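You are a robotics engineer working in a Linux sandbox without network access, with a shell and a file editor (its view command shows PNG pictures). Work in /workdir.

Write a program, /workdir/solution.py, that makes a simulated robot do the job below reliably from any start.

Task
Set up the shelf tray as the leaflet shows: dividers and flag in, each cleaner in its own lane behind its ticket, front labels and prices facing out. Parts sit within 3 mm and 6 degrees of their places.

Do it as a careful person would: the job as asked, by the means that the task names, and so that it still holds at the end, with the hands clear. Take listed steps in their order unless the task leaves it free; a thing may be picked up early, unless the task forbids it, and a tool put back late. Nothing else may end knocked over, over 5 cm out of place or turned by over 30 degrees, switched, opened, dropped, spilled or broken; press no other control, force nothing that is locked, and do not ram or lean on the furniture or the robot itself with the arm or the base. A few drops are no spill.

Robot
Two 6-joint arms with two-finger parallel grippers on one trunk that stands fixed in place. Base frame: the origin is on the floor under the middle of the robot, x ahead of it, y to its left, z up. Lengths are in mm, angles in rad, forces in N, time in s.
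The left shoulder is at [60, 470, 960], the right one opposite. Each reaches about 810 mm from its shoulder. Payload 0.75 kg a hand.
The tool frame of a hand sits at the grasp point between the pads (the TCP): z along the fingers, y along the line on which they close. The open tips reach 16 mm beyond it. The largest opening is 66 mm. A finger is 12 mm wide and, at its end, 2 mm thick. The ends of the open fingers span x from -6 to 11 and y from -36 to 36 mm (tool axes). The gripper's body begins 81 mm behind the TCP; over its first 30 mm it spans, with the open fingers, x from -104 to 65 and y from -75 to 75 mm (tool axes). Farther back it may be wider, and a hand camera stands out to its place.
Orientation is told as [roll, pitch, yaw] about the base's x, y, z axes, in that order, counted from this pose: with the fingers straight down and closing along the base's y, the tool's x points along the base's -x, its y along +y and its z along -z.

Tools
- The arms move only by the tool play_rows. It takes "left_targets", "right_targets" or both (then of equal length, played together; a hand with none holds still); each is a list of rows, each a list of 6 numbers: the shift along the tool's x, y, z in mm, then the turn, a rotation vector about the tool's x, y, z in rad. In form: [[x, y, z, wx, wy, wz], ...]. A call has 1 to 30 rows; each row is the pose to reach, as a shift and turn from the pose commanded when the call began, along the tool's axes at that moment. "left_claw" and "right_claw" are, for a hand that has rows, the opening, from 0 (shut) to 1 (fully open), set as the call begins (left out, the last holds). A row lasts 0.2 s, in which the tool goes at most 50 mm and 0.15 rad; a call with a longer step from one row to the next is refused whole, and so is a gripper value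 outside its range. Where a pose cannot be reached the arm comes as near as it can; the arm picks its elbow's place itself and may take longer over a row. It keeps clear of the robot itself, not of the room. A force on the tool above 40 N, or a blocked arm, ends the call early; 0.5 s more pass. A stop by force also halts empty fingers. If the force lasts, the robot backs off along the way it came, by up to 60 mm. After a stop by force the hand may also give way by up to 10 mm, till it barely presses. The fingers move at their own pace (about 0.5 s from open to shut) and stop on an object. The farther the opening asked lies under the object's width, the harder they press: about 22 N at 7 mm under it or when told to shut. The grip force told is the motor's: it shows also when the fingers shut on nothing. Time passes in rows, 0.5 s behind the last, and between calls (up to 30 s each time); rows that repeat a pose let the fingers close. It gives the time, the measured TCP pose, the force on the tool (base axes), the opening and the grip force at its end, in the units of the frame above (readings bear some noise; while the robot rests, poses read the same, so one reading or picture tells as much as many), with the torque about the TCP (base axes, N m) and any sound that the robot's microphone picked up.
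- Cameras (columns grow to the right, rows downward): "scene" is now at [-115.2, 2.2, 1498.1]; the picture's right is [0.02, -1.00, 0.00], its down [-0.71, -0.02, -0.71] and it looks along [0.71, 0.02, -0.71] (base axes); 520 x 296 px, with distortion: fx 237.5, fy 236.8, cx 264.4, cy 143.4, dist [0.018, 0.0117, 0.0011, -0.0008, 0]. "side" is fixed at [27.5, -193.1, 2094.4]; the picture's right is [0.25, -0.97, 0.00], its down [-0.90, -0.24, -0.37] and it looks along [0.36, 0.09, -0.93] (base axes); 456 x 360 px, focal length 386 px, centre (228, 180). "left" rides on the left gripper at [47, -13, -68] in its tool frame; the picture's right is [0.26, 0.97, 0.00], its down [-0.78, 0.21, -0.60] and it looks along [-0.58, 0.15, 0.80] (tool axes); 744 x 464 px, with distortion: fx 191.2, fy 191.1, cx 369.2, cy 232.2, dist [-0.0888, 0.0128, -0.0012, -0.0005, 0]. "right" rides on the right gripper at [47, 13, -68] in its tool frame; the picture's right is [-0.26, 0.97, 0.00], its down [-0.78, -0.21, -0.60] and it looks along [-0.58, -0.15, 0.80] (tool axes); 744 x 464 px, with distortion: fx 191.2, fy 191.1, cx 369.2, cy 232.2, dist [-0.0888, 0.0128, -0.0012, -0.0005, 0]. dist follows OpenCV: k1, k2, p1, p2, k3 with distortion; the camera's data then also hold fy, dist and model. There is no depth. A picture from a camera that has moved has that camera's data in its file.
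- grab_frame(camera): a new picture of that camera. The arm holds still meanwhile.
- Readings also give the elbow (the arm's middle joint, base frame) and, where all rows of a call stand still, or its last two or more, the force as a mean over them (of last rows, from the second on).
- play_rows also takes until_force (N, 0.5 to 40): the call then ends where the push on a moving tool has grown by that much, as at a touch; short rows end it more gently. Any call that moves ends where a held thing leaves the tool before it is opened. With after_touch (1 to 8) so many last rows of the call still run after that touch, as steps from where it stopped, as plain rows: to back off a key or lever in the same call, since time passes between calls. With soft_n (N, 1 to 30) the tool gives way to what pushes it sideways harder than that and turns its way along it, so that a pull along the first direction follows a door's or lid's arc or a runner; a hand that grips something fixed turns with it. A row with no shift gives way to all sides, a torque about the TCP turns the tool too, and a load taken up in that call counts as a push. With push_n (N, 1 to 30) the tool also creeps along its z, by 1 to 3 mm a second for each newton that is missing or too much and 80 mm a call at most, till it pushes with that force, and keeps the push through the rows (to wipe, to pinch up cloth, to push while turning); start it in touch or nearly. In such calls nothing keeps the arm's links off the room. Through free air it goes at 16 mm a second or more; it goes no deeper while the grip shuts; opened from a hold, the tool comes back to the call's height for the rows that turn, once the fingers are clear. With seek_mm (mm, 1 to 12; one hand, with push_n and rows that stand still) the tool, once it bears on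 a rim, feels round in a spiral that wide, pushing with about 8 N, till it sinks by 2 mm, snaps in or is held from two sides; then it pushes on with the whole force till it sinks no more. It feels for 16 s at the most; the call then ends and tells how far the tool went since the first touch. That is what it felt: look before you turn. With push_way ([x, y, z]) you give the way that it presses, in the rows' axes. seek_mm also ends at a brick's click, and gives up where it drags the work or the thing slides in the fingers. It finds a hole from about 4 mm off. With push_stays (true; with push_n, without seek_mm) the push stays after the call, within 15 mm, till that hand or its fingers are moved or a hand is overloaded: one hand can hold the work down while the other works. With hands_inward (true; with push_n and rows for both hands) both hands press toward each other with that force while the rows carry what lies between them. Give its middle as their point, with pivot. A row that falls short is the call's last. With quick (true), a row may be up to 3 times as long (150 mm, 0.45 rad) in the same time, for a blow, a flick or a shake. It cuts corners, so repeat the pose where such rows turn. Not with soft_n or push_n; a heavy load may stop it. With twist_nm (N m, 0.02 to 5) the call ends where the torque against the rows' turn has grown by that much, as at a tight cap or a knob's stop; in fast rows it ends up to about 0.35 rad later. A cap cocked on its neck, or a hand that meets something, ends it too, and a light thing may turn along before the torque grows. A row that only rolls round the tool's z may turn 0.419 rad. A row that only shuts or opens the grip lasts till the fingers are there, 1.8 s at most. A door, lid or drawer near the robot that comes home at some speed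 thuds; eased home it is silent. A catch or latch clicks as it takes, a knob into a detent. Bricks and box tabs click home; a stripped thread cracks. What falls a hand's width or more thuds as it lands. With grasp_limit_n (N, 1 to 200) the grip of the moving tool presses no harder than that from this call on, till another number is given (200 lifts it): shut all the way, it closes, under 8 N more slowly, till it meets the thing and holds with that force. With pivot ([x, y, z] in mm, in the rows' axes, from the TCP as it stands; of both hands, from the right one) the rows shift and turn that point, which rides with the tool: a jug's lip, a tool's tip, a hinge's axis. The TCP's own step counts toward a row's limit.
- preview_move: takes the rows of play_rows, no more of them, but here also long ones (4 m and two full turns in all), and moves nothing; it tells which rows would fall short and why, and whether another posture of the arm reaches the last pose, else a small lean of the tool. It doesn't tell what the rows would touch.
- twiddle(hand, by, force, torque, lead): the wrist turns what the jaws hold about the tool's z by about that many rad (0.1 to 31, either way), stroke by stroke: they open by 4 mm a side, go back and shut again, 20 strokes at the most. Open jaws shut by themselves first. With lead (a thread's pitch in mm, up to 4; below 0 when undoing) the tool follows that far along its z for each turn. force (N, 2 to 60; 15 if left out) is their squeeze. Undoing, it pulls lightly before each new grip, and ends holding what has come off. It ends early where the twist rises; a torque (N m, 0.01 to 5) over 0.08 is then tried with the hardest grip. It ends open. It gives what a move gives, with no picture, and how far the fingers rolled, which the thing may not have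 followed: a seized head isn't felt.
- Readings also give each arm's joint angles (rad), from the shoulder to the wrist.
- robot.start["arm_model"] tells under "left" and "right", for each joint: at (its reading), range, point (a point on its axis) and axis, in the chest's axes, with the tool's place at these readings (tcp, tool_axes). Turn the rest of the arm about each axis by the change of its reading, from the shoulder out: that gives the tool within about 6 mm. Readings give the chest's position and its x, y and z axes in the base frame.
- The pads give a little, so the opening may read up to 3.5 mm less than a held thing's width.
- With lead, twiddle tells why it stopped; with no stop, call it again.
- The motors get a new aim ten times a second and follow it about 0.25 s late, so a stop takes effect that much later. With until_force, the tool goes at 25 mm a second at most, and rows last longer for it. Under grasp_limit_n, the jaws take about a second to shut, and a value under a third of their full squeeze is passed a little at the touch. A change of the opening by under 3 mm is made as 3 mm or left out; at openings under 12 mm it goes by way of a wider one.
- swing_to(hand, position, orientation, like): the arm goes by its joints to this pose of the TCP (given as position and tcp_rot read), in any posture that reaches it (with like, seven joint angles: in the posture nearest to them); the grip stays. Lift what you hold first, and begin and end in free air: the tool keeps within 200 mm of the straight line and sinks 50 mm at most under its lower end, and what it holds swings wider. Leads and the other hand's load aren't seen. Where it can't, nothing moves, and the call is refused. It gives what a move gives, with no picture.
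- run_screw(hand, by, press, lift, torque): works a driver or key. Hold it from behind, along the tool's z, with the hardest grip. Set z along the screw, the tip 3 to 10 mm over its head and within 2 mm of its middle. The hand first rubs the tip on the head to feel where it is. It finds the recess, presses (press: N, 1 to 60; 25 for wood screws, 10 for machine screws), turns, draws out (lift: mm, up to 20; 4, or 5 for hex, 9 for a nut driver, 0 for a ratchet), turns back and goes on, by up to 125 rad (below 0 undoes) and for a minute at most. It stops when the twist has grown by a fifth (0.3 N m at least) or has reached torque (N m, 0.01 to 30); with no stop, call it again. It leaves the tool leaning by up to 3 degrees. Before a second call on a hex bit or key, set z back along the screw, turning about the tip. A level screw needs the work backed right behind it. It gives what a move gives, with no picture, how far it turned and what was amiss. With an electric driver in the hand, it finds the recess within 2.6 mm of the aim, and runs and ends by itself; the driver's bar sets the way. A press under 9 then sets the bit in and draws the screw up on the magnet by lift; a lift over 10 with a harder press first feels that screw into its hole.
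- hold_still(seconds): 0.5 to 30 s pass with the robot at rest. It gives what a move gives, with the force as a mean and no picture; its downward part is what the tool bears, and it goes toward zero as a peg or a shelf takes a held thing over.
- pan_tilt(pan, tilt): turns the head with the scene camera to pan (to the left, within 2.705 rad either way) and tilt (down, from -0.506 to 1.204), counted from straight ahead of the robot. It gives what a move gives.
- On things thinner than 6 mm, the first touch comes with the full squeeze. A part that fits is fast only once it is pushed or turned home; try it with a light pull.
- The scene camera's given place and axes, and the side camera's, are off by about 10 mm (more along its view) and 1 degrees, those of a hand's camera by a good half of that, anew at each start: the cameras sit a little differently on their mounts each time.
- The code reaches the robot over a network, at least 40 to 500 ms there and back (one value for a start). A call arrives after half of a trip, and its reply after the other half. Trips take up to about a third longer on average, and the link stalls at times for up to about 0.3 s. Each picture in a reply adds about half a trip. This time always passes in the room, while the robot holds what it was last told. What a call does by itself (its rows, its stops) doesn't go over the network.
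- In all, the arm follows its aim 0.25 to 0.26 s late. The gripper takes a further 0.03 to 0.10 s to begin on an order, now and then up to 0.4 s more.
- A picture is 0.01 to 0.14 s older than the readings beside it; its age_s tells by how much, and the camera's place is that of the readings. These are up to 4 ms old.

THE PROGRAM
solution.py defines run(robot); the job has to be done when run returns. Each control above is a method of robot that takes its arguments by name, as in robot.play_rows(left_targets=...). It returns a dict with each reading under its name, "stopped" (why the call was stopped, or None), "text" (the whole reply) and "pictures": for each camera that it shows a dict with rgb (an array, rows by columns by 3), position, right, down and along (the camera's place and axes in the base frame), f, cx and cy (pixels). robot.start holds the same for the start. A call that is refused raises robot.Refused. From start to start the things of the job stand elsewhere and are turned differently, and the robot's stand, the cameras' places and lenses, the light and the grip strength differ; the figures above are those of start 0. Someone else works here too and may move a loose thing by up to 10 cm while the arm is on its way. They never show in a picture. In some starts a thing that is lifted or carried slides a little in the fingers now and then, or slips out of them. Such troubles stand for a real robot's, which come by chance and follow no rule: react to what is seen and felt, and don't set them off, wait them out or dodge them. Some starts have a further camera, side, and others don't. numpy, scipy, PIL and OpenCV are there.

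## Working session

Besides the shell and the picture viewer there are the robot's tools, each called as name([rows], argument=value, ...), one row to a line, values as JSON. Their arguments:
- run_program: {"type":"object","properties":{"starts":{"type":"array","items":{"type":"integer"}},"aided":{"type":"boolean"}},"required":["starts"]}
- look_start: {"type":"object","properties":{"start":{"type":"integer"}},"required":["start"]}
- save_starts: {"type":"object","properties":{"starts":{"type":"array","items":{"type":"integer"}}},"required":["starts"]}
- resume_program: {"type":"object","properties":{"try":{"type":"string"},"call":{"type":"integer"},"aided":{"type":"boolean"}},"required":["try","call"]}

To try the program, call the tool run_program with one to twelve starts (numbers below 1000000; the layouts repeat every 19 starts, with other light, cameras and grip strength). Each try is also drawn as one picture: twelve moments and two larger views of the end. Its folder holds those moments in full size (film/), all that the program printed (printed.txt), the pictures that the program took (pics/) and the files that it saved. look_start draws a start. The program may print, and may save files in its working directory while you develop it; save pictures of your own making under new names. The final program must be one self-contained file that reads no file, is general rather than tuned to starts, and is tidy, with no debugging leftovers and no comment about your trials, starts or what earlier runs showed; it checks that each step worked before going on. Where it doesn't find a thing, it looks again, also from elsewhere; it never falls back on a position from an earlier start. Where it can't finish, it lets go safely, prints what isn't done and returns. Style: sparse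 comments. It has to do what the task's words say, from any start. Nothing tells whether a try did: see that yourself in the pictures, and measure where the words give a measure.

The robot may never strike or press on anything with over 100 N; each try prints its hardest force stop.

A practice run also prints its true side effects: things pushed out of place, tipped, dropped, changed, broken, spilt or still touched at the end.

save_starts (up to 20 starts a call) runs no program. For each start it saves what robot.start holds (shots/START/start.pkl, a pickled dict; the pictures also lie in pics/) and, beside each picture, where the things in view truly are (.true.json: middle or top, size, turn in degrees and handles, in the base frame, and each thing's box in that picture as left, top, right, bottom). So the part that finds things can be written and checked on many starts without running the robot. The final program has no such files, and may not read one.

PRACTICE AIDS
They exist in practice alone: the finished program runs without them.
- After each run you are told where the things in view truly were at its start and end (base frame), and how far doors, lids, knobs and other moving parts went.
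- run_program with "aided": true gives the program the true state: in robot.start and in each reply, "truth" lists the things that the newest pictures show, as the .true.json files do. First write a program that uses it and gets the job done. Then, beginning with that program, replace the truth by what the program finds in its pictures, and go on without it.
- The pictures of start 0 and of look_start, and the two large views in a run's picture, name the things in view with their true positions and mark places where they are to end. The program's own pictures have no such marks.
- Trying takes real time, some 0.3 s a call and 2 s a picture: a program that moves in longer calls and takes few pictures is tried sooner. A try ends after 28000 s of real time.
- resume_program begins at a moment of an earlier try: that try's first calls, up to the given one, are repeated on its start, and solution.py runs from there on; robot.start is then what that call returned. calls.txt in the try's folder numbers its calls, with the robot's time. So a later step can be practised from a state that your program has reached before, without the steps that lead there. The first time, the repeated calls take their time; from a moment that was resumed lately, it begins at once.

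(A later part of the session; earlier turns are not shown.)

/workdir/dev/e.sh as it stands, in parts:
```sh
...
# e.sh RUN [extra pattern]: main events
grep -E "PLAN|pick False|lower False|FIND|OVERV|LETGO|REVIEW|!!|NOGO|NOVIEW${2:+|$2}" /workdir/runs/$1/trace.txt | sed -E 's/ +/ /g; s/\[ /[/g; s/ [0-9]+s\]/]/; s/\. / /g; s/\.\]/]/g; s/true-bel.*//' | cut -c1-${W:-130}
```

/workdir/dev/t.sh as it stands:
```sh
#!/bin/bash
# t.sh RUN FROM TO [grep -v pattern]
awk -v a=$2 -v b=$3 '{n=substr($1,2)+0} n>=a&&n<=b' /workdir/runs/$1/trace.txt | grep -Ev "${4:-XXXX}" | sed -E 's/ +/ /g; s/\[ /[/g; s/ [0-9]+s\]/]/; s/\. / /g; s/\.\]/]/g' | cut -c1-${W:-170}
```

run_program(starts=[14575,77228,959693,937365,180792,569828,660891,873426,283147,468876,781870,168331])

```text
start 14575: the program ran to its end; ended at 1612 s after 795 calls; force stops 0; side effects: none; picture: runs/019_start14575/film.png
truly, at the start (base frame, mm): shelf tray middle [450.0, 142.0, 904.0], turned -90.0 degrees; lane divider middle [435.0, 450.0, 916.0], turned -90.0 degrees; lane divider middle [435.0, 410.0, 916.0], turned -90.0 degrees; lane divider middle [435.0, 370.0, 916.0], turned -90.0 degrees; teal price ticket middle [425.0, 507.0, 909.0], turned -90.0 degrees; yellow price ticket middle [380.0, 578.0, 909.0], turned -90.0 degrees; purple price ticket middle [380.0, 507.0, 909.0], turned -90.0 degrees; green price ticket middle [425.0, 578.0, 909.0], turned -90.0 degrees; offer flag middle [485.0, 568.0, 1001.0], turned -90.0 degrees; small bathroom cleaner bottle middle [425.0, -115.0, 969.0], turned -84.0 degrees; small floor cleaner jug middle [425.0, -209.0, 973.0], turned -95.0 degrees; small bleach bottle middle [424.0, -300.0, 956.0], turned -20.0 degrees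; small toilet cleaner bottle middle [425.0, -376.0, 959.0], turned -114.0 degrees; small toilet cleaner bottle middle [511.0, -119.0, 959.0], turned 82.0 degrees; small bleach bottle middle [511.0, -204.0, 956.0], turned -130.0 degrees; small bathroom cleaner bottle middle [510.0, -275.0, 969.0], turned -10.0 degrees
truly, at the end (base frame, mm): shelf tray middle [450.0, 142.0, 904.0], turned -90.0 degrees; lane divider middle [450.0, 221.0, 921.0], turned -90.0 degrees; lane divider middle [451.0, 149.0, 921.0], turned -90.0 degrees; lane divider middle [450.0, 47.0, 921.0], turned -90.0 degrees; teal price ticket middle [369.0, 263.0, 913.0], turned -90.0 degrees; yellow price ticket middle [369.0, 184.0, 913.0], turned -90.0 degrees; purple price ticket middle [370.0, 97.0, 913.0], turned -90.0 degrees; green price ticket middle [370.0, 12.0, 913.0], turned -90.0 degrees; offer flag middle [531.0, 142.0, 1005.0], turned -90.0 degrees; small bathroom cleaner bottle middle [471.0, 185.0, 978.0], turned -90.0 degrees; small floor cleaner jug middle [474.0, 99.0, 981.0], turned -89.0 degrees; small bleach bottle middle [482.0, 13.0, 964.0], turned -91.0 degrees; small toilet cleaner bottle middle [470.0, 263.0, 967.0], turned -90.0 degrees; small toilet cleaner bottle middle [415.0, 262.0, 967.0], turned -90.0 degrees; small bleach bottle middle [420.0, 12.0, 964.0], turned -90.0 degrees; small bathroom cleaner bottle middle [415.0, 186.0, 978.0], turned -90.0 degrees
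The tray is set up.

start 77228: the program ran to its end; ended at 1420 s after 744 calls; force stops 0; side effects: none; picture: runs/019_start77228/film.png
truly, at the start (base frame, mm): shelf tray middle [428.0, 52.0, 904.0], turned -93.0 degrees; lane divider middle [380.0, 351.0, 916.0], turned -87.0 degrees; lane divider middle [382.0, 311.0, 916.0], turned -87.0 degrees; lane divider middle [384.0, 271.0, 916.0], turned -87.0 degrees; teal price ticket middle [367.0, 408.0, 909.0], turned -87.0 degrees; yellow price ticket middle [319.0, 476.0, 909.0], turned -87.0 degrees; purple price ticket middle [322.0, 405.0, 909.0], turned -87.0 degrees; green price ticket middle [364.0, 479.0, 909.0], turned -87.0 degrees; offer flag middle [424.0, 472.0, 1001.0], turned -87.0 degrees; small bathroom cleaner bottle middle [357.0, -220.0, 969.0], turned -79.0 degrees; small floor cleaner jug middle [366.0, -313.0, 973.0], turned -90.0 degrees; small bleach bottle middle [374.0, -404.0, 956.0], turned -15.0 degrees; small toilet cleaner bottle middle [382.0, -479.0, 959.0], turned -109.0 degrees; small toilet cleaner bottle middle [443.0, -215.0, 959.0], turned 87.0 degrees; small bleach bottle middle [451.0, -300.0, 956.0], turned -125.0 degrees; small bathroom cleaner bottle middle [457.0, -371.0, 969.0], turned -5.0 degrees
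truly, at the end (base frame, mm): shelf tray middle [428.0, 52.0, 904.0], turned -93.0 degrees; lane divider middle [432.0, 131.0, 921.0], turned -93.0 degrees; lane divider middle [429.0, 59.0, 921.0], turned -93.0 degrees; lane divider middle [424.0, -43.0, 921.0], turned -93.0 degrees; teal price ticket middle [354.0, 178.0, 913.0], turned -93.0 degrees; yellow price ticket middle [350.0, 99.0, 913.0], turned -93.0 degrees; purple price ticket middle [345.0, 12.0, 913.0], turned -93.0 degrees; green price ticket middle [342.0, -74.0, 913.0], turned -93.0 degrees; offer flag middle [511.0, 48.0, 1006.0], turned -92.0 degrees; small bathroom cleaner bottle middle [450.0, 94.0, 978.0], turned -93.0 degrees; small floor cleaner jug middle [451.0, 6.0, 981.0], turned -93.0 degrees; small bleach bottle middle [453.0, -78.0, 964.0], turned -93.0 degrees; small toilet cleaner bottle middle [455.0, 172.0, 967.0], turned -92.0 degrees; small toilet cleaner bottle middle [400.0, 174.0, 967.0], turned -92.0 degrees; small bleach bottle middle [392.0, -75.0, 964.0], turned -92.0 degrees; small bathroom cleaner bottle middle [395.0, 97.0, 978.0], turned -93.0 degrees
The tray is set up.

start 959693: the program ran to its end; ended at 1534 s after 787 calls; force stops 0; side effects: none; picture: runs/019_start959693/film.png
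truly, at the start (base frame, mm): shelf tray middle [471.0, -22.0, 904.0], turned -94.0 degrees; lane divider middle [441.0, 302.0, 916.0], turned -88.0 degrees; lane divider middle [441.0, 262.0, 916.0], turned -88.0 degrees; lane divider middle [442.0, 222.0, 916.0], turned -88.0 degrees; teal price ticket middle [429.0, 358.0, 909.0], turned -89.0 degrees; yellow price ticket middle [382.0, 429.0, 909.0], turned -88.0 degrees; purple price ticket middle [384.0, 358.0, 909.0], turned -88.0 degrees; green price ticket middle [427.0, 429.0, 909.0], turned -89.0 degrees; offer flag middle [487.0, 421.0, 1001.0], turned -88.0 degrees; small bathroom cleaner bottle middle [408.0, -300.0, 969.0], turned -85.0 degrees; small floor cleaner jug middle [406.0, -394.0, 973.0], turned -96.0 degrees; small bleach bottle middle [404.0, -485.0, 956.0], turned -21.0 degrees; small toilet cleaner bottle middle [403.0, -561.0, 959.0], turned -115.0 degrees; small toilet cleaner bottle middle [494.0, -306.0, 959.0], turned 81.0 degrees; small bleach bottle middle [492.0, -391.0, 956.0], turned -131.0 degrees; small bathroom cleaner bottle middle [490.0, -462.0, 969.0], turned -11.0 degrees
truly, at the end (base frame, mm): shelf tray middle [471.0, -22.0, 904.0], turned -94.0 degrees; lane divider middle [476.0, 57.0, 921.0], turned -94.0 degrees; lane divider middle [472.0, -15.0, 921.0], turned -94.0 degrees; lane divider middle [464.0, -117.0, 921.0], turned -94.0 degrees; teal price ticket middle [399.0, 104.0, 913.0], turned -94.0 degrees; yellow price ticket middle [394.0, 25.0, 913.0], turned -94.0 degrees; purple price ticket middle [388.0, -60.0, 913.0], turned -94.0 degrees; green price ticket middle [382.0, -146.0, 913.0], turned -94.0 degrees; offer flag middle [553.0,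 -28.0, 1005.0], turned -94.0 degrees; small bathroom cleaner bottle middle [495.0, 20.0, 978.0], turned -94.0 degrees; small floor cleaner jug middle [493.0, -68.0, 981.0], turned -93.0 degrees; small bleach bottle middle [493.0, -153.0, 964.0], turned -95.0 degrees; small toilet cleaner bottle middle [500.0, 97.0, 967.0], turned -95.0 degrees; small toilet cleaner bottle middle [445.0, 102.0, 967.0], turned -94.0 degrees; small bleach bottle middle [433.0, -149.0, 964.0], turned -93.0 degrees; small bathroom cleaner bottle middle [440.0, 22.0, 978.0], turned -94.0 degrees
The tray is set up.

start 937365: the program ran to its end; ended at 1927 s after 875 calls; force stops 0; side effects: none; picture: runs/019_start937365/film.png
truly, at the start (base frame, mm): shelf tray middle [494.0, -1.0, 904.0], turned -87.0 degrees; lane divider middle [490.0, 298.0, 916.0], turned -90.0 degrees; lane divider middle [490.0, 258.0, 916.0], turned -90.0 degrees; lane divider middle [490.0, 218.0, 916.0], turned -90.0 degrees; teal price ticket middle [481.0, 355.0, 909.0], turned -90.0 degrees; yellow price ticket middle [436.0, 426.0, 909.0], turned -90.0 degrees; purple price ticket middle [436.0, 355.0, 909.0], turned -90.0 degrees; green price ticket middle [481.0, 426.0, 909.0], turned -90.0 degrees; offer flag middle [541.0, 416.0, 1001.0], turned -90.0 degrees; small bathroom cleaner bottle middle [450.0, -276.0, 969.0], turned -76.0 degrees; small floor cleaner jug middle [464.0, -369.0, 973.0], turned -87.0 degrees; small bleach bottle middle [476.0, -459.0, 956.0], turned -12.0 degrees; small toilet cleaner bottle middle [488.0, -534.0, 959.0], turned -106.0 degrees; small toilet cleaner bottle middle [536.0, -268.0, 959.0], turned 90.0 degrees; small bleach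 bottle middle [548.0, -352.0, 956.0], turned -122.0 degrees; small bathroom cleaner bottle middle [558.0, -422.0, 969.0], turned -2.0 degrees
truly, at the end (base frame, mm): shelf tray middle [494.0, -1.0, 904.0], turned -87.0 degrees; lane divider middle [490.0, 78.0, 921.0], turned -87.0 degrees; lane divider middle [493.0, 6.0, 921.0], turned -87.0 degrees; lane divider middle [499.0, -95.0, 921.0], turned -87.0 degrees; teal price ticket middle [407.0, 116.0, 913.0], turned -87.0 degrees; yellow price ticket middle [411.0, 38.0, 913.0], turned -87.0 degrees; purple price ticket middle [416.0, -49.0, 913.0], turned -87.0 degrees; green price ticket middle [420.0, -134.0, 913.0], turned -87.0 degrees; offer flag middle [575.0, 3.0, 1005.0], turned -87.0 degrees; small bathroom cleaner bottle middle [512.0, 43.0, 978.0], turned -87.0 degrees; small floor cleaner jug middle [521.0, -43.0, 981.0], turned -86.0 degrees; small bleach bottle middle [531.0, -128.0, 964.0], turned -88.0 degrees; small toilet cleaner bottle middle [509.0, 122.0, 967.0], turned -87.0 degrees; small toilet cleaner bottle middle [454.0, 119.0, 967.0], turned -86.0 degrees; small bleach bottle middle [472.0, -131.0, 964.0], turned -87.0 degrees; small bathroom cleaner bottle middle [457.0, 40.0, 978.0], turned -87.0 degrees
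The tray is set up.

start 180792: the program ran to its end; ended at 1531 s after 728 calls; force stops 0; side effects: none; picture: runs/019_start180792/film.png
truly, at the start (base frame, mm): shelf tray middle [353.0, -21.0, 904.0], turned -93.0 degrees; lane divider middle [336.0, 308.0, 916.0], turned -83.0 degrees; lane divider middle [342.0, 268.0, 916.0], turned -83.0 degrees; lane divider middle [347.0, 229.0, 916.0], turned -83.0 degrees; teal price ticket middle [319.0, 363.0, 909.0], turned -83.0 degrees; yellow price ticket middle [265.0, 428.0, 909.0], turned -83.0 degrees; purple price ticket middle [274.0, 357.0, 909.0], turned -83.0 degrees; green price ticket middle [310.0, 434.0, 909.0], turned -83.0 degrees; offer flag middle [371.0, 432.0, 1001.0], turned -83.0 degrees; small bathroom cleaner bottle middle [340.0, -263.0, 969.0], turned -93.0 degrees; small floor cleaner jug middle [325.0, -356.0, 973.0], turned -104.0 degrees; small bleach bottle middle [311.0, -446.0, 956.0], turned -29.0 degrees; small toilet cleaner bottle middle [300.0, -521.0, 959.0], turned -123.0 degrees; small toilet cleaner bottle middle [424.0, -280.0, 959.0], turned 73.0 degrees; small bleach bottle middle [411.0, -364.0, 956.0], turned -139.0 degrees; small bathroom cleaner bottle middle [400.0, -434.0, 969.0], turned -19.0 degrees
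truly, at the end (base frame, mm): shelf tray middle [353.0, -21.0, 904.0], turned -93.0 degrees; lane divider middle [357.0, 58.0, 921.0], turned -93.0 degrees; lane divider middle [354.0, -14.0, 921.0], turned -93.0 degrees; lane divider middle [348.0, -117.0, 921.0], turned -93.0 degrees; teal price ticket middle [278.0, 103.0, 913.0], turned -93.0 degrees; yellow price ticket middle [275.0, 25.0, 913.0], turned -93.0 degrees; purple price ticket middle [271.0, -61.0, 913.0], turned -93.0 degrees; green price ticket middle [267.0, -146.0, 913.0], turned -93.0 degrees; offer flag middle [435.0, -25.0, 1005.0], turned -93.0 degrees; small bathroom cleaner bottle middle [376.0, 21.0, 978.0], turned -93.0 degrees; small floor cleaner jug middle [375.0, -66.0, 981.0], turned -93.0 degrees; small bleach bottle middle [377.0, -152.0, 964.0], turned -93.0 degrees; small toilet cleaner bottle middle [380.0, 97.0, 967.0], turned -93.0 degrees; small toilet cleaner bottle middle [326.0, 102.0, 967.0], turned -92.0 degrees; small bleach bottle middle [317.0, -149.0, 964.0], turned -94.0 degrees; small bathroom cleaner bottle middle [321.0, 23.0, 978.0], turned -93.0 degrees
The tray is set up.

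start 569828: the program ran to its end; ended at 1701 s after 849 calls; force stops 0; side effects: none; picture: runs/019_start569828/film.png
truly, at the start (base frame, mm): shelf tray middle [510.0, 98.0, 904.0], turned -91.0 degrees; lane divider middle [485.0, 400.0, 916.0], turned -90.0 degrees; lane divider middle [485.0, 360.0, 916.0], turned -90.0 degrees; lane divider middle [485.0, 320.0, 916.0], turned -90.0 degrees; teal price ticket middle [475.0, 457.0, 909.0], turned -90.0 degrees; yellow price ticket middle [430.0, 528.0, 909.0], turned -90.0 degrees; purple price ticket middle [430.0, 457.0, 909.0], turned -90.0 degrees; green price ticket middle [475.0, 528.0, 909.0], turned -90.0 degrees; offer flag middle [535.0, 518.0, 1001.0], turned -90.0 degrees; small bathroom cleaner bottle middle [449.0, -210.0, 969.0], turned -78.0 degrees; small floor cleaner jug middle [459.0, -304.0, 973.0], turned -89.0 degrees; small bleach bottle middle [469.0, -394.0, 956.0], turned -14.0 degrees; small toilet cleaner bottle middle [478.0, -470.0, 959.0], turned -108.0 degrees; small toilet cleaner bottle middle [535.0, -205.0, 959.0], turned 88.0 degrees; small bleach bottle middle [544.0, -290.0, 956.0], turned -124.0 degrees; small bathroom cleaner bottle middle [552.0, -360.0, 969.0], turned -4.0 degrees
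truly, at the end (base frame, mm): shelf tray middle [510.0, 97.0, 904.0], turned -91.0 degrees; lane divider middle [512.0, 177.0, 921.0], turned -91.0 degrees; lane divider middle [510.0, 104.0, 921.0], turned -91.0 degrees; lane divider middle [508.0, 3.0, 921.0], turned -91.0 degrees; teal price ticket middle [433.0, 220.0, 913.0], turned -91.0 degrees; yellow price ticket middle [430.0, 142.0, 913.0], turned -91.0 degrees; purple price ticket middle [429.0, 55.0, 913.0], turned -91.0 degrees; green price ticket middle [426.0, -30.0, 913.0], turned -91.0 degrees; offer flag middle [591.0, 95.0, 1005.0], turned -91.0 degrees; small bathroom cleaner bottle middle [530.0, 140.0, 978.0], turned -92.0 degrees; small floor cleaner jug middle [533.0, 53.0, 981.0], turned -91.0 degrees; small bleach bottle middle [537.0, -32.0, 964.0], turned -93.0 degrees; small toilet cleaner bottle middle [533.0, 218.0, 967.0], turned -92.0 degrees; small toilet cleaner bottle middle [479.0, 220.0, 967.0], turned -91.0 degrees; small bleach bottle middle [477.0, -31.0, 964.0], turned -90.0 degrees; small bathroom cleaner bottle middle [477.0, 141.0, 978.0], turned -92.0 degrees
The tray is set up.

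start 660891: the program ran to its end; ended at 1463 s after 771 calls; force stops 0; side effects: none; picture: runs/019_start660891/film.png
truly, at the start (base frame, mm): shelf tray middle [438.0, -6.0, 904.0], turned -86.0 degrees; lane divider middle [427.0, 299.0, 916.0], turned -96.0 degrees; lane divider middle [423.0, 259.0, 916.0], turned -96.0 degrees; lane divider middle [419.0, 219.0, 916.0], turned -96.0 degrees; teal price ticket middle [422.0, 356.0, 909.0], turned -96.0 degrees; yellow price ticket middle [385.0, 431.0, 909.0], turned -96.0 degrees; purple price ticket middle [378.0, 361.0, 909.0], turned -96.0 degrees; green price ticket middle [429.0, 427.0, 909.0], turned -96.0 degrees; offer flag middle [488.0, 411.0, 1001.0], turned -96.0 degrees; small bathroom cleaner bottle middle [438.0, -256.0, 969.0], turned -80.0 degrees; small floor cleaner jug middle [444.0, -350.0, 973.0], turned -91.0 degrees; small bleach bottle middle [450.0, -441.0, 956.0], turned -16.0 degrees; small toilet cleaner bottle middle [456.0, -516.0, 959.0], turned -110.0 degrees; small toilet cleaner bottle middle [524.0, -255.0, 959.0], turned 86.0 degrees; small bleach bottle middle [530.0, -340.0, 956.0], turned -126.0 degrees; small bathroom cleaner bottle middle [534.0, -410.0, 969.0], turned -6.0 degrees
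truly, at the end (base frame, mm): shelf tray middle [438.0, -6.0, 904.0], turned -86.0 degrees; lane divider middle [434.0, 73.0, 921.0], turned -86.0 degrees; lane divider middle [438.0, 1.0, 921.0], turned -86.0 degrees; lane divider middle [444.0, -101.0, 921.0], turned -86.0 degrees; teal price ticket middle [350.0, 109.0, 913.0], turned -86.0 degrees; yellow price ticket middle [355.0, 31.0, 913.0], turned -86.0 degrees; purple price ticket middle [361.0, -56.0, 913.0], turned -86.0 degrees; green price ticket middle [366.0, -140.0, 913.0], turned -87.0 degrees; offer flag middle [520.0, -1.0, 1005.0], turned -87.0 degrees; small bathroom cleaner bottle middle [458.0, 38.0, 978.0], turned -85.0 degrees; small floor cleaner jug middle [465.0, -49.0, 981.0], turned -86.0 degrees; small bleach bottle middle [478.0, -133.0, 964.0], turned -90.0 degrees; small toilet cleaner bottle middle [451.0, 116.0, 967.0], turned -86.0 degrees; small toilet cleaner bottle middle [397.0, 112.0, 967.0], turned -87.0 degrees; small bleach bottle middle [418.0, -137.0, 964.0], turned -85.0 degrees; small bathroom cleaner bottle middle [401.0, 34.0, 978.0], turned -86.0 degrees
The tray is set up.

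start 873426: the program ran to its end; ended at 1550 s after 821 calls; force stops 0; side effects: none; picture: runs/019_start873426/film.png
truly, at the start (base frame, mm): shelf tray middle [472.0, 49.0, 904.0], turned -92.0 degrees; lane divider middle [442.0, 361.0, 916.0], turned -91.0 degrees; lane divider middle [441.0, 321.0, 916.0], turned -91.0 degrees; lane divider middle [440.0, 281.0, 916.0], turned -91.0 degrees; teal price ticket middle [433.0, 418.0, 909.0], turned -91.0 degrees; yellow price ticket middle [390.0, 490.0, 909.0], turned -91.0 degrees; purple price ticket middle [388.0, 419.0, 909.0], turned -91.0 degrees; green price ticket middle [435.0, 489.0, 909.0], turned -91.0 degrees; offer flag middle [495.0, 477.0, 1001.0], turned -91.0 degrees; small bathroom cleaner bottle middle [417.0, -195.0, 969.0], turned -84.0 degrees; small floor cleaner jug middle [417.0, -289.0, 973.0], turned -95.0 degrees; small bleach bottle middle [417.0, -380.0, 956.0], turned -20.0 degrees; small toilet cleaner bottle middle [418.0, -456.0, 959.0], turned -114.0 degrees; small toilet cleaner bottle middle [503.0, -199.0, 959.0], turned 82.0 degrees; small bleach bottle middle [503.0, -284.0, 956.0], turned -130.0 degrees; small bathroom cleaner bottle middle [503.0, -355.0, 969.0], turned -10.0 degrees
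truly, at the end (base frame, mm): shelf tray middle [472.0, 49.0, 904.0], turned -92.0 degrees; lane divider middle [475.0, 128.0, 921.0], turned -92.0 degrees; lane divider middle [473.0, 57.0, 921.0], turned -92.0 degrees; lane divider middle [468.0, -46.0, 921.0], turned -92.0 degrees; teal price ticket middle [396.0, 174.0, 913.0], turned -92.0 degrees; yellow price ticket middle [393.0, 96.0, 913.0], turned -92.0 degrees; purple price ticket middle [390.0, 9.0, 913.0], turned -92.0 degrees; green price ticket middle [387.0, -77.0, 913.0], turned -92.0 degrees; offer flag middle [554.0, 45.0, 1005.0], turned -93.0 degrees; small bathroom cleaner bottle middle [493.0, 91.0, 978.0], turned -92.0 degrees; small floor cleaner jug middle [494.0, 4.0, 981.0], turned -91.0 degrees; small bleach bottle middle [498.0, -81.0, 964.0], turned -93.0 degrees; small toilet cleaner bottle middle [497.0, 169.0, 967.0], turned -91.0 degrees; small toilet cleaner bottle middle [442.0, 172.0, 967.0], turned -92.0 degrees; small bleach bottle middle [436.0, -78.0, 964.0], turned -92.0 degrees; small bathroom cleaner bottle middle [439.0, 94.0, 978.0], turned -93.0 degrees
The tray is set up.

start 283147: the program ran to its end; ended at 1737 s after 753 calls; force stops 0; side effects: none; picture: runs/019_start283147/film.png
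truly, at the start (base frame, mm): shelf tray middle [415.0, 52.0, 904.0], turned -97.0 degrees; lane divider middle [373.0, 405.0, 916.0], turned -89.0 degrees; lane divider middle [373.0, 365.0, 916.0], turned -89.0 degrees; lane divider middle [374.0, 325.0, 916.0], turned -89.0 degrees; teal price ticket middle [362.0, 461.0, 909.0], turned -89.0 degrees; yellow price ticket middle [316.0, 532.0, 909.0], turned -89.0 degrees; purple price ticket middle [317.0, 461.0, 909.0], turned -89.0 degrees; green price ticket middle [361.0, 532.0, 909.0], turned -89.0 degrees; offer flag middle [421.0, 523.0, 1001.0], turned -89.0 degrees; small bathroom cleaner bottle middle [364.0, -206.0, 969.0], turned -89.0 degrees; small floor cleaner jug middle [356.0, -300.0, 973.0], turned -100.0 degrees; small bleach bottle middle [348.0, -390.0, 956.0], turned -25.0 degrees; small toilet cleaner bottle middle [342.0, -466.0, 959.0], turned -119.0 degrees; small toilet cleaner bottle middle [449.0, -217.0, 959.0], turned 77.0 degrees; small bleach bottle middle [442.0, -302.0, 956.0], turned -135.0 degrees; small bathroom cleaner bottle middle [436.0, -373.0, 969.0], turned -15.0 degrees
truly, at the end (base frame, mm): shelf tray middle [415.0, 52.0, 904.0], turned -97.0 degrees; lane divider middle [426.0, 132.0, 921.0], turned -97.0 degrees; lane divider middle [416.0, 59.0, 921.0], turned -97.0 degrees; lane divider middle [404.0, -42.0, 921.0], turned -97.0 degrees; teal price ticket middle [350.0, 181.0, 913.0], turned -97.0 degrees; yellow price ticket middle [341.0, 105.0, 913.0], turned -97.0 degrees; purple price ticket middle [330.0, 19.0, 913.0], turned -97.0 degrees; green price ticket middle [320.0, -67.0, 913.0], turned -97.0 degrees; offer flag middle [497.0, 42.0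, 1005.0], turned -98.0 degrees; small bathroom cleaner bottle middle [440.0, 93.0, 978.0], turned -97.0 degrees; small floor cleaner jug middle [434.0, 5.0, 981.0], turned -96.0 degrees; small bleach bottle middle [430.0, -80.0, 964.0], turned -97.0 degrees; small toilet cleaner bottle middle [449.0, 169.0, 967.0], turned -96.0 degrees; small toilet cleaner bottle middle [396.0, 176.0, 967.0], turned -97.0 degrees; small bleach bottle middle [371.0, -73.0, 964.0], turned -96.0 degrees; small bathroom cleaner bottle middle [387.0, 99.0, 978.0], turned -97.0 degrees
The tray is set up.

start 468876: the program ran to its end; ended at 1591 s after 816 calls; force stops 0; side effects: none; picture: runs/019_start468876/film.png
truly, at the start (base frame, mm): shelf tray middle [453.0, 59.0, 904.0], turned -87.0 degrees; lane divider middle [426.0, 399.0, 916.0], turned -91.0 degrees; lane divider middle [425.0, 359.0, 916.0], turned -91.0 degrees; lane divider middle [425.0, 319.0, 916.0], turned -91.0 degrees; teal price ticket middle [417.0, 456.0, 909.0], turned -91.0 degrees; yellow price ticket middle [374.0, 528.0, 909.0], turned -91.0 degrees; purple price ticket middle [372.0, 457.0, 909.0], turned -91.0 degrees; green price ticket middle [419.0, 527.0, 909.0], turned -91.0 degrees; offer flag middle [479.0, 516.0, 1001.0], turned -91.0 degrees; small bathroom cleaner bottle middle [428.0, -196.0, 969.0], turned -91.0 degrees; small floor cleaner jug middle [416.0, -289.0, 973.0], turned -102.0 degrees; small bleach bottle middle [405.0, -379.0, 956.0], turned -27.0 degrees; small toilet cleaner bottle middle [397.0, -455.0, 959.0], turned -121.0 degrees; small toilet cleaner bottle middle [513.0, -210.0, 959.0], turned 75.0 degrees; small bleach bottle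 middle [502.0, -295.0, 956.0], turned -137.0 degrees; small bathroom cleaner bottle middle [494.0, -365.0, 969.0], turned -17.0 degrees
truly, at the end (base frame, mm): shelf tray middle [453.0, 59.0, 904.0], turned -87.0 degrees; lane divider middle [448.0, 138.0, 921.0], turned -87.0 degrees; lane divider middle [452.0, 67.0, 921.0], turned -87.0 degrees; lane divider middle [458.0, -36.0, 921.0], turned -87.0 degrees; teal price ticket middle [366.0, 177.0, 913.0], turned -87.0 degrees; yellow price ticket middle [370.0, 99.0, 913.0], turned -87.0 degrees; purple price ticket middle [375.0, 11.0, 913.0], turned -87.0 degrees; green price ticket middle [378.0, -73.0, 913.0], turned -87.0 degrees; offer flag middle [534.0, 63.0, 1005.0], turned -88.0 degrees; small bathroom cleaner bottle middle [472.0, 104.0, 978.0], turned -87.0 degrees; small floor cleaner jug middle [479.0, 17.0, 981.0], turned -87.0 degrees; small bleach bottle middle [490.0, -67.0, 964.0], turned -88.0 degrees; small toilet cleaner bottle middle [467.0, 182.0, 967.0], turned -87.0 degrees; small toilet cleaner bottle middle [414.0, 179.0, 967.0], turned -87.0 degrees; small bleach bottle middle [429.0, -72.0, 964.0], turned -87.0 degrees; small bathroom cleaner bottle middle [417.0, 101.0, 978.0], turned -87.0 degrees
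The tray is set up.

start 781870: the program ran to its end; ended at 2067 s after 909 calls; force stops 0; side effects: none; picture: runs/019_start781870/film.png
truly, at the start (base frame, mm): shelf tray middle [501.0, 55.0, 904.0], turned -91.0 degrees; lane divider middle [485.0, 351.0, 916.0], turned -89.0 degrees; lane divider middle [486.0, 311.0, 916.0], turned -89.0 degrees; lane divider middle [487.0, 271.0, 916.0], turned -89.0 degrees; teal price ticket middle [473.0, 408.0, 909.0], turned -89.0 degrees; yellow price ticket middle [427.0, 478.0, 909.0], turned -89.0 degrees; purple price ticket middle [428.0, 407.0, 909.0], turned -89.0 degrees; green price ticket middle [472.0, 479.0, 909.0], turned -89.0 degrees; offer flag middle [532.0, 470.0, 1001.0], turned -89.0 degrees; small bathroom cleaner bottle middle [494.0, -215.0, 969.0], turned -95.0 degrees; small floor cleaner jug middle [475.0, -307.0, 973.0], turned -106.0 degrees; small bleach bottle middle [458.0, -396.0, 956.0], turned -31.0 degrees; small toilet cleaner bottle middle [444.0, -471.0, 959.0], turned -125.0 degrees; small toilet cleaner bottle middle [577.0, -235.0, 959.0], turned 71.0 degrees; small bleach bottle middle [561.0, -319.0, 956.0], turned -141.0 degrees; small bathroom cleaner bottle middle [547.0, -388.0, 969.0], turned -21.0 degrees
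truly, at the end (base frame, mm): shelf tray middle [501.0, 55.0, 904.0], turned -91.0 degrees; lane divider middle [502.0, 134.0, 921.0], turned -91.0 degrees; lane divider middle [501.0, 62.0, 921.0], turned -91.0 degrees; lane divider middle [501.0, -40.0, 921.0], turned -90.0 degrees; teal price ticket middle [422.0, 177.0, 913.0], turned -91.0 degrees; yellow price ticket middle [421.0, 99.0, 913.0], turned -91.0 degrees; purple price ticket middle [421.0, 11.0, 913.0], turned -91.0 degrees; green price ticket middle [419.0, -73.0, 913.0], turned -91.0 degrees; offer flag middle [583.0, 54.0, 1005.0], turned -91.0 degrees; small bathroom cleaner bottle middle [523.0, 98.0, 978.0], turned -90.0 degrees; small floor cleaner jug middle [525.0, 11.0, 981.0], turned -91.0 degrees; small bleach bottle middle [530.0, -74.0, 964.0], turned -91.0 degrees; small toilet cleaner bottle middle [522.0, 176.0, 967.0], turned -90.0 degrees; small toilet cleaner bottle middle [468.0, 177.0, 967.0], turned -90.0 degrees; small bleach bottle middle [470.0, -74.0, 964.0], turned -89.0 degrees; small bathroom cleaner bottle middle [467.0, 98.0, 978.0], turned -91.0 degrees
The tray is set up.

start 168331: the program ran to its end; ended at 1338 s after 674 calls; force stops 0; side effects: none; picture: runs/019_start168331/film.png
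truly, at the start (base frame, mm): shelf tray middle [361.0, 21.0, 904.0], turned -98.0 degrees; lane divider middle [339.0, 350.0, 916.0], turned -88.0 degrees; lane divider middle [341.0, 310.0, 916.0], turned -88.0 degrees; lane divider middle [342.0, 270.0, 916.0], turned -88.0 degrees; teal price ticket middle [326.0, 407.0, 909.0], turned -88.0 degrees; yellow price ticket middle [279.0, 476.0, 909.0], turned -88.0 degrees; purple price ticket middle [282.0, 405.0, 909.0], turned -88.0 degrees; green price ticket middle [323.0, 477.0, 909.0], turned -88.0 degrees; offer flag middle [384.0, 470.0, 1001.0], turned -88.0 degrees; small bathroom cleaner bottle middle [347.0, -219.0, 969.0], turned -86.0 degrees; small floor cleaner jug middle [343.0, -313.0, 973.0], turned -97.0 degrees; small bleach bottle middle [340.0, -404.0, 956.0], turned -22.0 degrees; small toilet cleaner bottle middle [338.0, -480.0, 959.0], turned -116.0 degrees; small toilet cleaner bottle middle [433.0, -226.0, 959.0], turned 80.0 degrees; small bleach bottle middle [429.0, -311.0, 956.0], turned -132.0 degrees; small bathroom cleaner bottle middle [427.0, -382.0, 969.0], turned -12.0 degrees
truly, at the end (base frame, mm): shelf tray middle [361.0, 21.0, 904.0], turned -98.0 degrees; lane divider middle [372.0, 100.0, 921.0], turned -98.0 degrees; lane divider middle [362.0, 29.0, 921.0], turned -98.0 degrees; lane divider middle [348.0, -72.0, 921.0], turned -98.0 degrees; teal price ticket middle [298.0, 152.0, 913.0], turned -98.0 degrees; yellow price ticket middle [287.0, 75.0, 913.0], turned -98.0 degrees; purple price ticket middle [276.0, -10.0, 913.0], turned -98.0 degrees; green price ticket middle [264.0, -96.0, 913.0], turned -98.0 degrees; offer flag middle [442.0, 10.0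, 1005.0], turned -98.0 degrees; small bathroom cleaner bottle middle [387.0, 62.0, 978.0], turned -99.0 degrees; small floor cleaner jug middle [378.0, -25.0, 981.0], turned -98.0 degrees; small bleach bottle middle [374.0, -111.0, 964.0], turned -98.0 degrees; small toilet cleaner bottle middle [399.0, 138.0, 967.0], turned -99.0 degrees; small toilet cleaner bottle middle [345.0, 146.0, 967.0], turned -97.0 degrees; small bleach bottle middle [313.0, -102.0, 964.0], turned -97.0 degrees; small bathroom cleaner bottle middle [332.0, 69.0, 978.0], turned -98.0 degrees
The tray is set up.
```

```bash
cd /workdir; cat > tmp/e019.txt <<'EOF'
14575: 450 142 -90; 450 221 -90 451 149 -90 450 47 -90; 369 263 -90 369 184 -90 370 97 -90 370 12 -90; 531 142 -90; 471 185 -90 474 99 -89 482 13 -91 470 263 -90 415 262 -90 420 12 -90 415 186 -90
77228: 428 52 -93; 432 131 -93 429 59 -93 424 -43 -93; 354 178 -93 350 99 -93 345 12 -93 342 -74 -93; 511 48 -92; 450 94 -93 451 6 -93 453 -78 -93 455 172 -92 400 174 -92 392 -75 -92 395 97 -93
959693: 471 -22 -94; 476 57 -94 472 -15 -94 464 -117 -94; 399 104 -94 394 25 -94 388 -60 -94 382 -146 -94; 553 -28 -94; 495 20 -94 493 -68 -93 493 -153 -95 500 97 -95 445 102 -94 433 -149 -93 440 22 -94
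937365: 494 -1 -87; 490 78 -87 493 6 -87 499 -95 -87; 407 116 -87 411 38 -87 416 -49 -87 420 -134 -87; 575 3 -87; 512 43 -87 521 -43 -86 531 -128 -88 509 122 -87 454 119 -86 472 -131 -87 457 40 -87
180792: 353 -21 -93; 357 58 -93 354 -14 -93 348 -117 -93; 278 103 -93 275 25 -93 271 -61 -93 267 -146 -93; 435 -25 -93; 376 21 -93 375 -66 -93 377 -152 -93 380 97 -93 326 102 -92 317 -149 -94 321 23 -93
569828: 510 97 -91; 512 177 -91 510 104 -91 508 3 -91; 433 220 -91 430 142 -91 429 55 -91 426 -30 -91; 591 95 -91; 530 140 -92 533 53 -91 537 -32 -93 533 218 -92 479 220 -91 477 -31 -90 477 141 -92
660891: 438 -6 -86; 434 73 -86 438 1 -86 444 -101 -86; 350 109 -86 355 31 -86 361 -56 -86 366 -140 -87; 520 -1 -87; 458 38 -85 465 -49 -86 478 -133 -90 451 116 -86 397 112 -87 418 -137 -85 401 34 -86
873426: 472 49 -92; 475 128 -92 473 57 -92 468 -46 -92; 396 174 -92 393 96 -92 390 9 -92 387 -77 -92; 554 45 -93; 493 91 -92 494 4 -91 498 -81 -93 497 169 -91 442 172 -92 436 -78 -92 439 94 -93
283147: 415 52 -97; 426 132 -97 416 59 -97 404 -42 -97; 350 181 -97 341 105 -97 330 19 -97 320 -67 -97; 497 42 -98; 440 93 -97 434 5 -96 430 -80 -97 449 169 -96 396 176 -97 371 -73 -96 387 99 -97
468876: 453 59 -87; 448 138 -87 452 67 -87 458 -36 -87; 366 177 -87 370 99 -87 375 11 -87 378 -73 -87; 534 63 -88; 472 104 -87 479 17 -87 490 -67 -88 467 182 -87 414 179 -87 429 -72 -87 417 101 -87
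781870: 501 55 -91; 502 134 -91 501 62 -91 501 -40 -90; 422 177 -91 421 99 -91 421 11 -91 419 -73 -91; 583 54 -91; 523 98 -90 525 11 -91 530 -74 -91 522 176 -90 468 177 -90 470 -74 -89 467 98 -91
168331: 361 21 -98; 372 100 -98 362 29 -98 348 -72 -98; 298 152 -98 287 75 -98 276 -10 -98 264 -96 -98; 442 10 -98; 387 62 -99 378 -25 -98 374 -111 -98 399 138 -99 345 146 -97 313 -102 -97 332 69 -98
EOF
python3 dev/sc.py < tmp/e019.txt; python3 dev/score.py 019 | grep start; grep -h "SLIPPED\|!!" runs/019*/trace.txt | cut -c1-150
```

```text
14575 worst 1.3 mm 1.3 deg 
77228 worst 1.4 mm 0.8 deg 
959693 worst 1.3 mm 1.2 deg 
937365 worst 1.3 mm 1.0 deg 
180792 worst 1.9 mm 1.3 deg toilB(0.3,-1.9;-0)
569828 worst 1.6 mm 1.7 deg 
660891 worst 2.2 mm 3.8 deg bathB(2.1,-0.3;1) bleaB(0.9,-0.1;-4)
873426 worst 1.3 mm 1.2 deg 
283147 worst 2.1 mm 1.1 deg toilB(-1.7,-1.2;1)
468876 worst 1.3 mm 0.9 deg 
781870 worst 1.4 mm 1.5 deg 
168331 worst 1.2 mm 1.2 deg 
d1(0.1,0.2;-0.1) d2(0.1,0.1;-0.1) d3(-0.1,0.1;0.0) teal(0.1,-0.1;-0.1) yell(0.0,-0.1;-0.1) purp(0.3,-0.1;-0.1) gree(-0.0,-0.1;-0.1) flag(-0.3,-0.2;-0.3) bathB(0.0,0.1;-0.1) flooB(0.1,-0.2;0.4) bleaB(0.1,0.1;-1.0) toilB(-0.4,-0.3;0.0) toilF(0.2,0.1;0.3) bleaF(0.1,-0.1;0.5) bathF(0.0,-0.1;-0.2)
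019_start14575 [795 p267 1612s] END cpu 254 {'hops': 23, 'pickF': 1, 'lowerF': 1, 'find': 3, 'fitF': 3, 'jump': 12, 'over': 2}
019_start168331 [674 p232 1338s] END cpu 236 {'hops': 20, 'find': 1, 'fitF': 6, 'jump': 8, 'over': 1}
019_start180792 [728 p250 1531s] END cpu 218 {'hops': 22, 'pickF': 1, 'find': 2, 'noview': 1, 'fitF': 7, 'jump': 10, 'over': 1}
019_start283147 [753 p254 1737s] END cpu 263 {'hops': 23, 'pickF': 1, 'find': 2, 'fitF': 4, 'jump': 6, 'over': 1}
019_start468876 [816 p274 1591s] END cpu 248 {'hops': 24, 'find': 1, 'fitF': 2, 'short': 1, 'jump': 14, 'over': 1}
019_start569828 [849 p290 1701s] END cpu 281 {'hops': 25, 'find': 2, 'fitF': 2, 'jump': 3, 'over': 2}
019_start660891 [771 p264 1463s] END cpu 243 {'hops': 23, 'find': 1, 'noview': 1, 'fitF': 4, 'jump': 11, 'over': 1}
019_start77228 [744 p254 1420s] END cpu 246 {'hops': 22, 'find': 2, 'fitF': 4, 'jump': 6, 'over': 1}
019_start781870 [909 p300 2067s] END cpu 277 {'hops': 26, 'find': 1, 'fitF': 2, 'jump': 12, 'over': 1}
019_start873426 [821 p271 1550s] END cpu 242 {'hops': 24, 'lowerF': 1, 'find': 2, 'fitF': 2, 'jump': 10, 'odd': 1, 'over': 1}
019_start937365 [875 p289 1927s] END cpu 269 {'hops': 25, 'find': 3, 'fitF': 4, 'jump': 10, 'over': 1}
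019_start959693 [787 p269 1534s] END cpu 265 {'hops': 23, 'find': 2, 'fitF': 4, 'jump': 13, 'over': 1}
[399 p141 700s]    !! {'stopped': 'stopped in row 7 (left hand): the held thing left the tool; the commanded pose is now the measured one'}
[400 p141 701s]  SLIPPED toilet cleaner [439.    8.4 944.9]
```

```bash
cd /workdir && for s in 14575 180792 283147; do n=$(grep -m1 "pick False" runs/019_start$s/trace.txt | sed -E 's/^\[([0-9]+).*/\1/'); echo == $s $n; W=170 dev/t.sh 019_start$s $((n-9)) $((n+4)) | tail -16; done; n=$(grep "OVERVIEW" runs/019_start569828/trace.txt | tail -1| sed -E 's/^\[([0-9]+).*/\1/');  W=170 dev/t.sh 019_start569828 $((n-12)) $((n+4)) | tail -22
```

```text
== 14575 623
[617 p216] fit carton R215=0.79 [1.7 0.4 0.4 0.1 -0.2 0.1] 
[617 p216] fit bathroom cleaner R215=0.84 [-0.1 0 0.1 -0 0 0.8] lead 1
[618 p216] glide r [503.8 -278.5 1086.1] miss [-0 -0.4 -0.1] [0.1 0.1 -0.1] F [6.2 6.4 2 ] 
[619 p216] glide r [503.8 -278.4 1064.5] miss [-0.3 0.1 -0.2] [0 -0 -0.1] F [-0.2 0.5 3.4] 
[620 p216] glide r [503.8 -278.4 1053.9] miss [0.1 -0.5 -0.5] [0.3 0.1 -0.1] F [-0.3 0.2 2.4] 
[621 p217] fit carton R216=0.78 [0.5 0.1 -0.4 -0 0 -0.1] 
[621 p217] fit bathroom cleaner R216=0.74 [0.1 -0 -0.1 0.1 -0 -179.5] lead 12
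[622 p217] grip right 52 -> 52.0
[623 p217] glide r [503.8 -278.5 1098.1] miss [-0.8 0.9 -0.5] [-0 0 0.1] F [2 0.9 -3.9] 
[623 p217] pick False gap 52.0
[623 p217] FIND bathroom cleaner
[624 p217] go right [444 -282 1070] az-15 t35u ok [-0.7 -0.2 0.1 0.1 -0.3 0.2] bow 1
[625 p218] fit carton R217=0.89 [0.2 -0.1 0 0 0 -0.1] 
[625 p218] fit bathroom cleaner R217=0.87 [-0 -0.4 -0 -0 -0 0.2] lead 12
[625 p218] PLAN bathroom cleaner right [506 -277 1050] az-72 t48u > [416 6 1059] az90 t48u stand tray [-31 -129] | tray 
[627 p218] go left [300 -2 1014] az0 t50T ok [1.5 -0.9 -0.7 -0 0.1 -0.1] bow 1
== 180792 527
[524 p183] fit bleach L181=0.61 R182=0.72 [-0.7 -1.4 -0.1 0 -0 0.1] lead 45
[524 p183] RELEASED bleach [-0.8 -0.1 -0.1 0 -0 -0 ] | tray 
[524 p183] PLAN toilet cleaner right [416 -296 1026] az53 t20u > [336 -269 1026] az-69 t20u stand carton [-35 110] | tray 
[525 p183] go left [236 -203 1011] az-30 t65u ok [-1.6 0.4 -1.5 -0 -0.2 -0.4] bow 1
[526 p183] go right [417 -296 1074] az53 t20u ok [-1.3 -0.9 -1.9 0.1 0.1 0.2] bow 1
[527 p184] fit carton R183=0.58 [-0.4 0.8 0.4 -0.1 0.1 0.1] 
[527 p184] fit toilet cleaner R183=0.28 JUMP R183=0.51 [4.3 -0.8 0 -0.5 0.5 17.7] lead 9
[527 p184] pick False gap 52.1
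[527 p184] FIND toilet cleaner
[528 p184] go right [349 -297 1065] az0 t35u ok [-1.2 0 0.4 0.2 -0 -0 ] bow 1
[529 p185] fit carton R184=0.82 [1 0.5 -0 0.1 -0.1 0 ] 
[529 p185] fit toilet cleaner R184=0.67 JUMP R184=0.8 [0.1 -0.8 -0.8 -0.2 -0.6 3.6] lead 45
[529 p185] PLAN toilet cleaner right [419 -296 1025] az45 t21u > [329 -274 1026] az-69 t20u stand carton [-35 110] | tray 
[530 p185] go right [419 -296 1073] az45 t21u ok [-1.2 1.3 -3.7 0.1 -0.8 -0.1] bow 1
[531 p186] fit carton R185=0.61 [-0.9 0.3 0.3 -0.1 0 0.1] 
[531 p186] fit toilet cleaner R185=0.6 [0.4 0.1 0.4 0 0.2 -0.7] lead 45
== 283147 672
[668 p227] fit tray L225=0.7 R226=0.72 [-0.5 -0.1 0.1 -0 0 0 ] 
[668 p227] fit bathroom cleaner L225=0.85 R226=0.71 [-0.6 -2.8 -0.1 0.1 -0.1 0 ] lead 45
[668 p227] RELEASED bathroom cleaner [1.2 0.5 -0 0.1 -0 0.3] | tray 
[668 p227] PLAN floor cleaner right [422 -458 1062] az42 t48u > [368 15 1071] az23 t48u goal | tray 
[669 p227] go left [172 77 1116] az-15 t50u ok [-1.2 -0.4 1.3 0.2 -0.2 -0 ] bow 1
[671 p227] go right [423 -458 1110] az42 t48u ok [1.1 -0.2 -0.3 0 -0.1 -0.1] bow 1
[672 p228] fit carton R227=0.63 [1.5 -1.3 -0.5 -0.1 -0.1 -0.1] 
[672 p228] fit floor cleaner R227=0.59 JUMP R227=0.88 [0.5 -1 0.2 -0.1 -0 -8.6] lead 45
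[672 p228] pick False gap 52.3
[672 p228] FIND floor cleaner
[673 p228] go right [379 -504 1078] az30 t35u ok [0.2 -2.3 0.7 0 -0.1 0.3] bow 1
[674 p229] fit carton R228=0.83 [1.2 -0.2 -0.1 0 -0.1 0 ] 
[674 p229] fit floor cleaner R228=0.92 [0.2 -0.1 0 0.1 -0.1 0.5] lead 45
[674 p229] PLAN floor cleaner right [424 -460 1062] az49 t48u > [369 14 1071] az38 t48u goal | tray 
[675 p229] go left [272 82 1022] az-30 t65u ok [-1.9 0.4 -0.8 0.2 -0.1 -0.4] bow 1
[676 p229] go right [424 -460 1110] az49 t48u ok [-0.2 -0 -0.6 0.2 0.2 0.1] bow 1
[23 p9] fit carton R7=0.4 [1.8 0.3 0.1 0 -0.1 0 ] 
[23 p9] fit carton R8=0.3 FAIL 
[23 p9] fit carton R6=0.39 FAIL 
[23 p9] fit tray R7=None 
[23 p9] tour True
[23 p9] hunt toilet cleaner True [477 -473.4 879.9] -19 lean 0 
[23 p9] hunt bathroom cleaner True [448.6 -214.2 879.6] 13 lean 0 
[23 p9] hunt floor cleaner True [458 -307.7 879.7] 1 lean 0 
[23 p9] hunt bleach True [467.1 -398.2 879.6] 77 lean 0 
[23 p9] hunt toilet cleaner True [522.4 -213.6 879.8] 42 lean 0 
[23 p9] hunt bathroom cleaner True [549.8 -364.8 879.7] 84 lean 0 
[23 p9] hunt floor cleaner True [560.4 -451.3 879.7] 14 lean 0 
[23 p9] hunt bleach True [542.6 -294.3 879.7] -91 lean 0 
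[23 p9] hunt toilet cleaner False [522.5 -213.6 879.8] 41 lean 0 
[23 p9] bottles False
[24 p9] go left [225 520 1210] az10 t25u ok [-0.3 -0.1 -0.2 -0.1 -0.1 0.2] bow 1
[25 p9] go right [225 -520 1210] az-10 t25u ok [1 1.1 -0.3 -0.2 -0.4 0.1] bow 1
[25 p9] OVERVIEW ['carton']
[27 p10] fit tray S9=0.86 [-0.3 -0 0.1 0 -0 -0 ] 
[27 p10] fit holder S9=0.53 [-0.3 -0 -0.3 -0 0 0 ] 
[27 p10] hunt carton True [504.1 -337.8 875.9] 6 lean 0 
[28 p10] go right [470 -1 1071] az60 t35u ok [0.2 1 0.5 -0.2 -0 0.2] bow 1
```

```bash
cd /workdir && grep -E "RELEASED (bleach|bath)| end (bleach|bath)" runs/019_start660891/trace.txt | sed -E 's/ +/ /g' | cut -c1-120; n=$(grep -m1 "RELEASED bleach" runs/019_start660891/trace.txt | sed -E 's/^\[([0-9]+).*/\1/'); grep -n "PLAN bleach" runs/019_start660891/trace.txt | cut -c1-170
```

```text
[447 p159 814s] RELEASED bathroom cleaner [-1.3 -1.2 -0.1 0.1 -0.1 -0. ] | tray 
[478 p169 869s] RELEASED bathroom cleaner [ 1. 0. -0.1 -0. 0. 0.4] | tray 
[536 p189 976s] RELEASED bleach [ 0.1 -0.1 -0. -0. -0. 0.1] | tray 
[659 p229 1215s] RELEASED bathroom cleaner [-0.4 -0.9 -0. 0. 0. 0.7] | tray 
[690 p239 1278s] RELEASED bathroom cleaner [-0.8 -0.6 0. 0. -0. -0.1] | tray 
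[759 p260 1408s] RELEASED bleach [ 0.6 -0.3 -0. 0. -0. 0. ] | tray 
 end bathroom cleaner [ 1. 0.1 -0.1 -0. 0. 0.4] 
 end bleach [ 0.2 -0.1 -0.1 -0. -0. -0.3] 
 end bathroom cleaner [-0.5 -0.6 -0.1 0. -0.1 -0.2] 
 end bleach [ 0.7 -0.3 -0.1 -0. -0. -0. ] | tray 
681:[507 p179 924s] PLAN bleach right [ 438. -446. 1035.] az119 t20u > [ 472. -138. 1043.] az48 t20u goal  | tray 
975:[724 p250 1347s] PLAN bleach right [ 520. -346. 1036.] az4 t20u > [ 411. -141. 1043.] az48 t20u goal  | tray 
```

```bash
cd /workdir && grep -E "fit bleach|hunt bleach" runs/019_start660891/trace.txt | sed -E 's/ +/ /g; s/\[ /[/g' | cut -c1-130 | head -40
```

```text
[23 p9 62s] hunt bleach True [438.4 -444.4 879.8] 74 lean 0 
[23 p9 62s] hunt bleach True [520.7 -344.3 879.8] -17 lean 0 
[510 p180 933s] fit bleach R179=0.69 [-0.1 -0.1 0.1 0. 0.1 0.2] lead 18
[514 p181 939s] fit bleach R180=0.68 [-0.1 -0.1 0. 0. 0. -0.4] lead 19
[520 p183 946s] fit bleach L181=0.71 R182=0.68 [-0.6 0.2 0.2 0.1 0.3 -0.7] lead 32
[524 p185 957s] fit bleach L183=0.8 R184=0.8 [0.1 -0.1 -0.4 -0. -0.1 -1.7] lead 37
[529 p187 965s] fit bleach L185=0.78 R186=0.79 [-0. 0. -0.1 0. -0. -0.4] lead 38
[536 p189 976s] fit bleach L187=0.74 R188=0.77 [-0.5 -0.2 -0. -0. -0. 0.2] lead 38
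[724 p250 1347s] fit bleach R249=0.86 [0. -0.1 0. -0. -0. -23.5] lead 11
[727 p251 1353s] fit bleach R250=0.91 [-0.1 -0.1 -0. -0. 0. 0.1] lead 11
[731 p252 1359s] fit bleach R251=0.86 [0.3 0.1 -0.1 0. -0.1 0.3] lead 12
[737 p254 1366s] fit bleach L252=0.81 R253=0.9 [0.4 0.2 -0. 0.2 -0.2 0.2] lead 19
[740 p256 1373s] fit bleach L254=0.85 R255=0.69 [0.2 0.3 -0.1 0.2 -0.2 3.3] lead 28
[745 p258 1384s] fit bleach L256=0.78 R257=0.58 [-0.1 0.1 -0. 0.1 -0.1 0.6] lead 28
[759 p260 1408s] fit bleach L258=0.85 R259=0.7 [-1.2 -0.7 -0.1 0. -0. -0.1] lead 28
[769 p264 1440s] fit bleach L260=None L261=None R262=0.87 R263=0.79 [0. -0. -0.1 0. -0. -0.4] lead 39
[769 p264 1440s] fit bleach L260=0.86 L261=0.83 R262=0.56 R263=0.76 [0.1 0. -0.1 -0. -0. -0.1] lead 28
```

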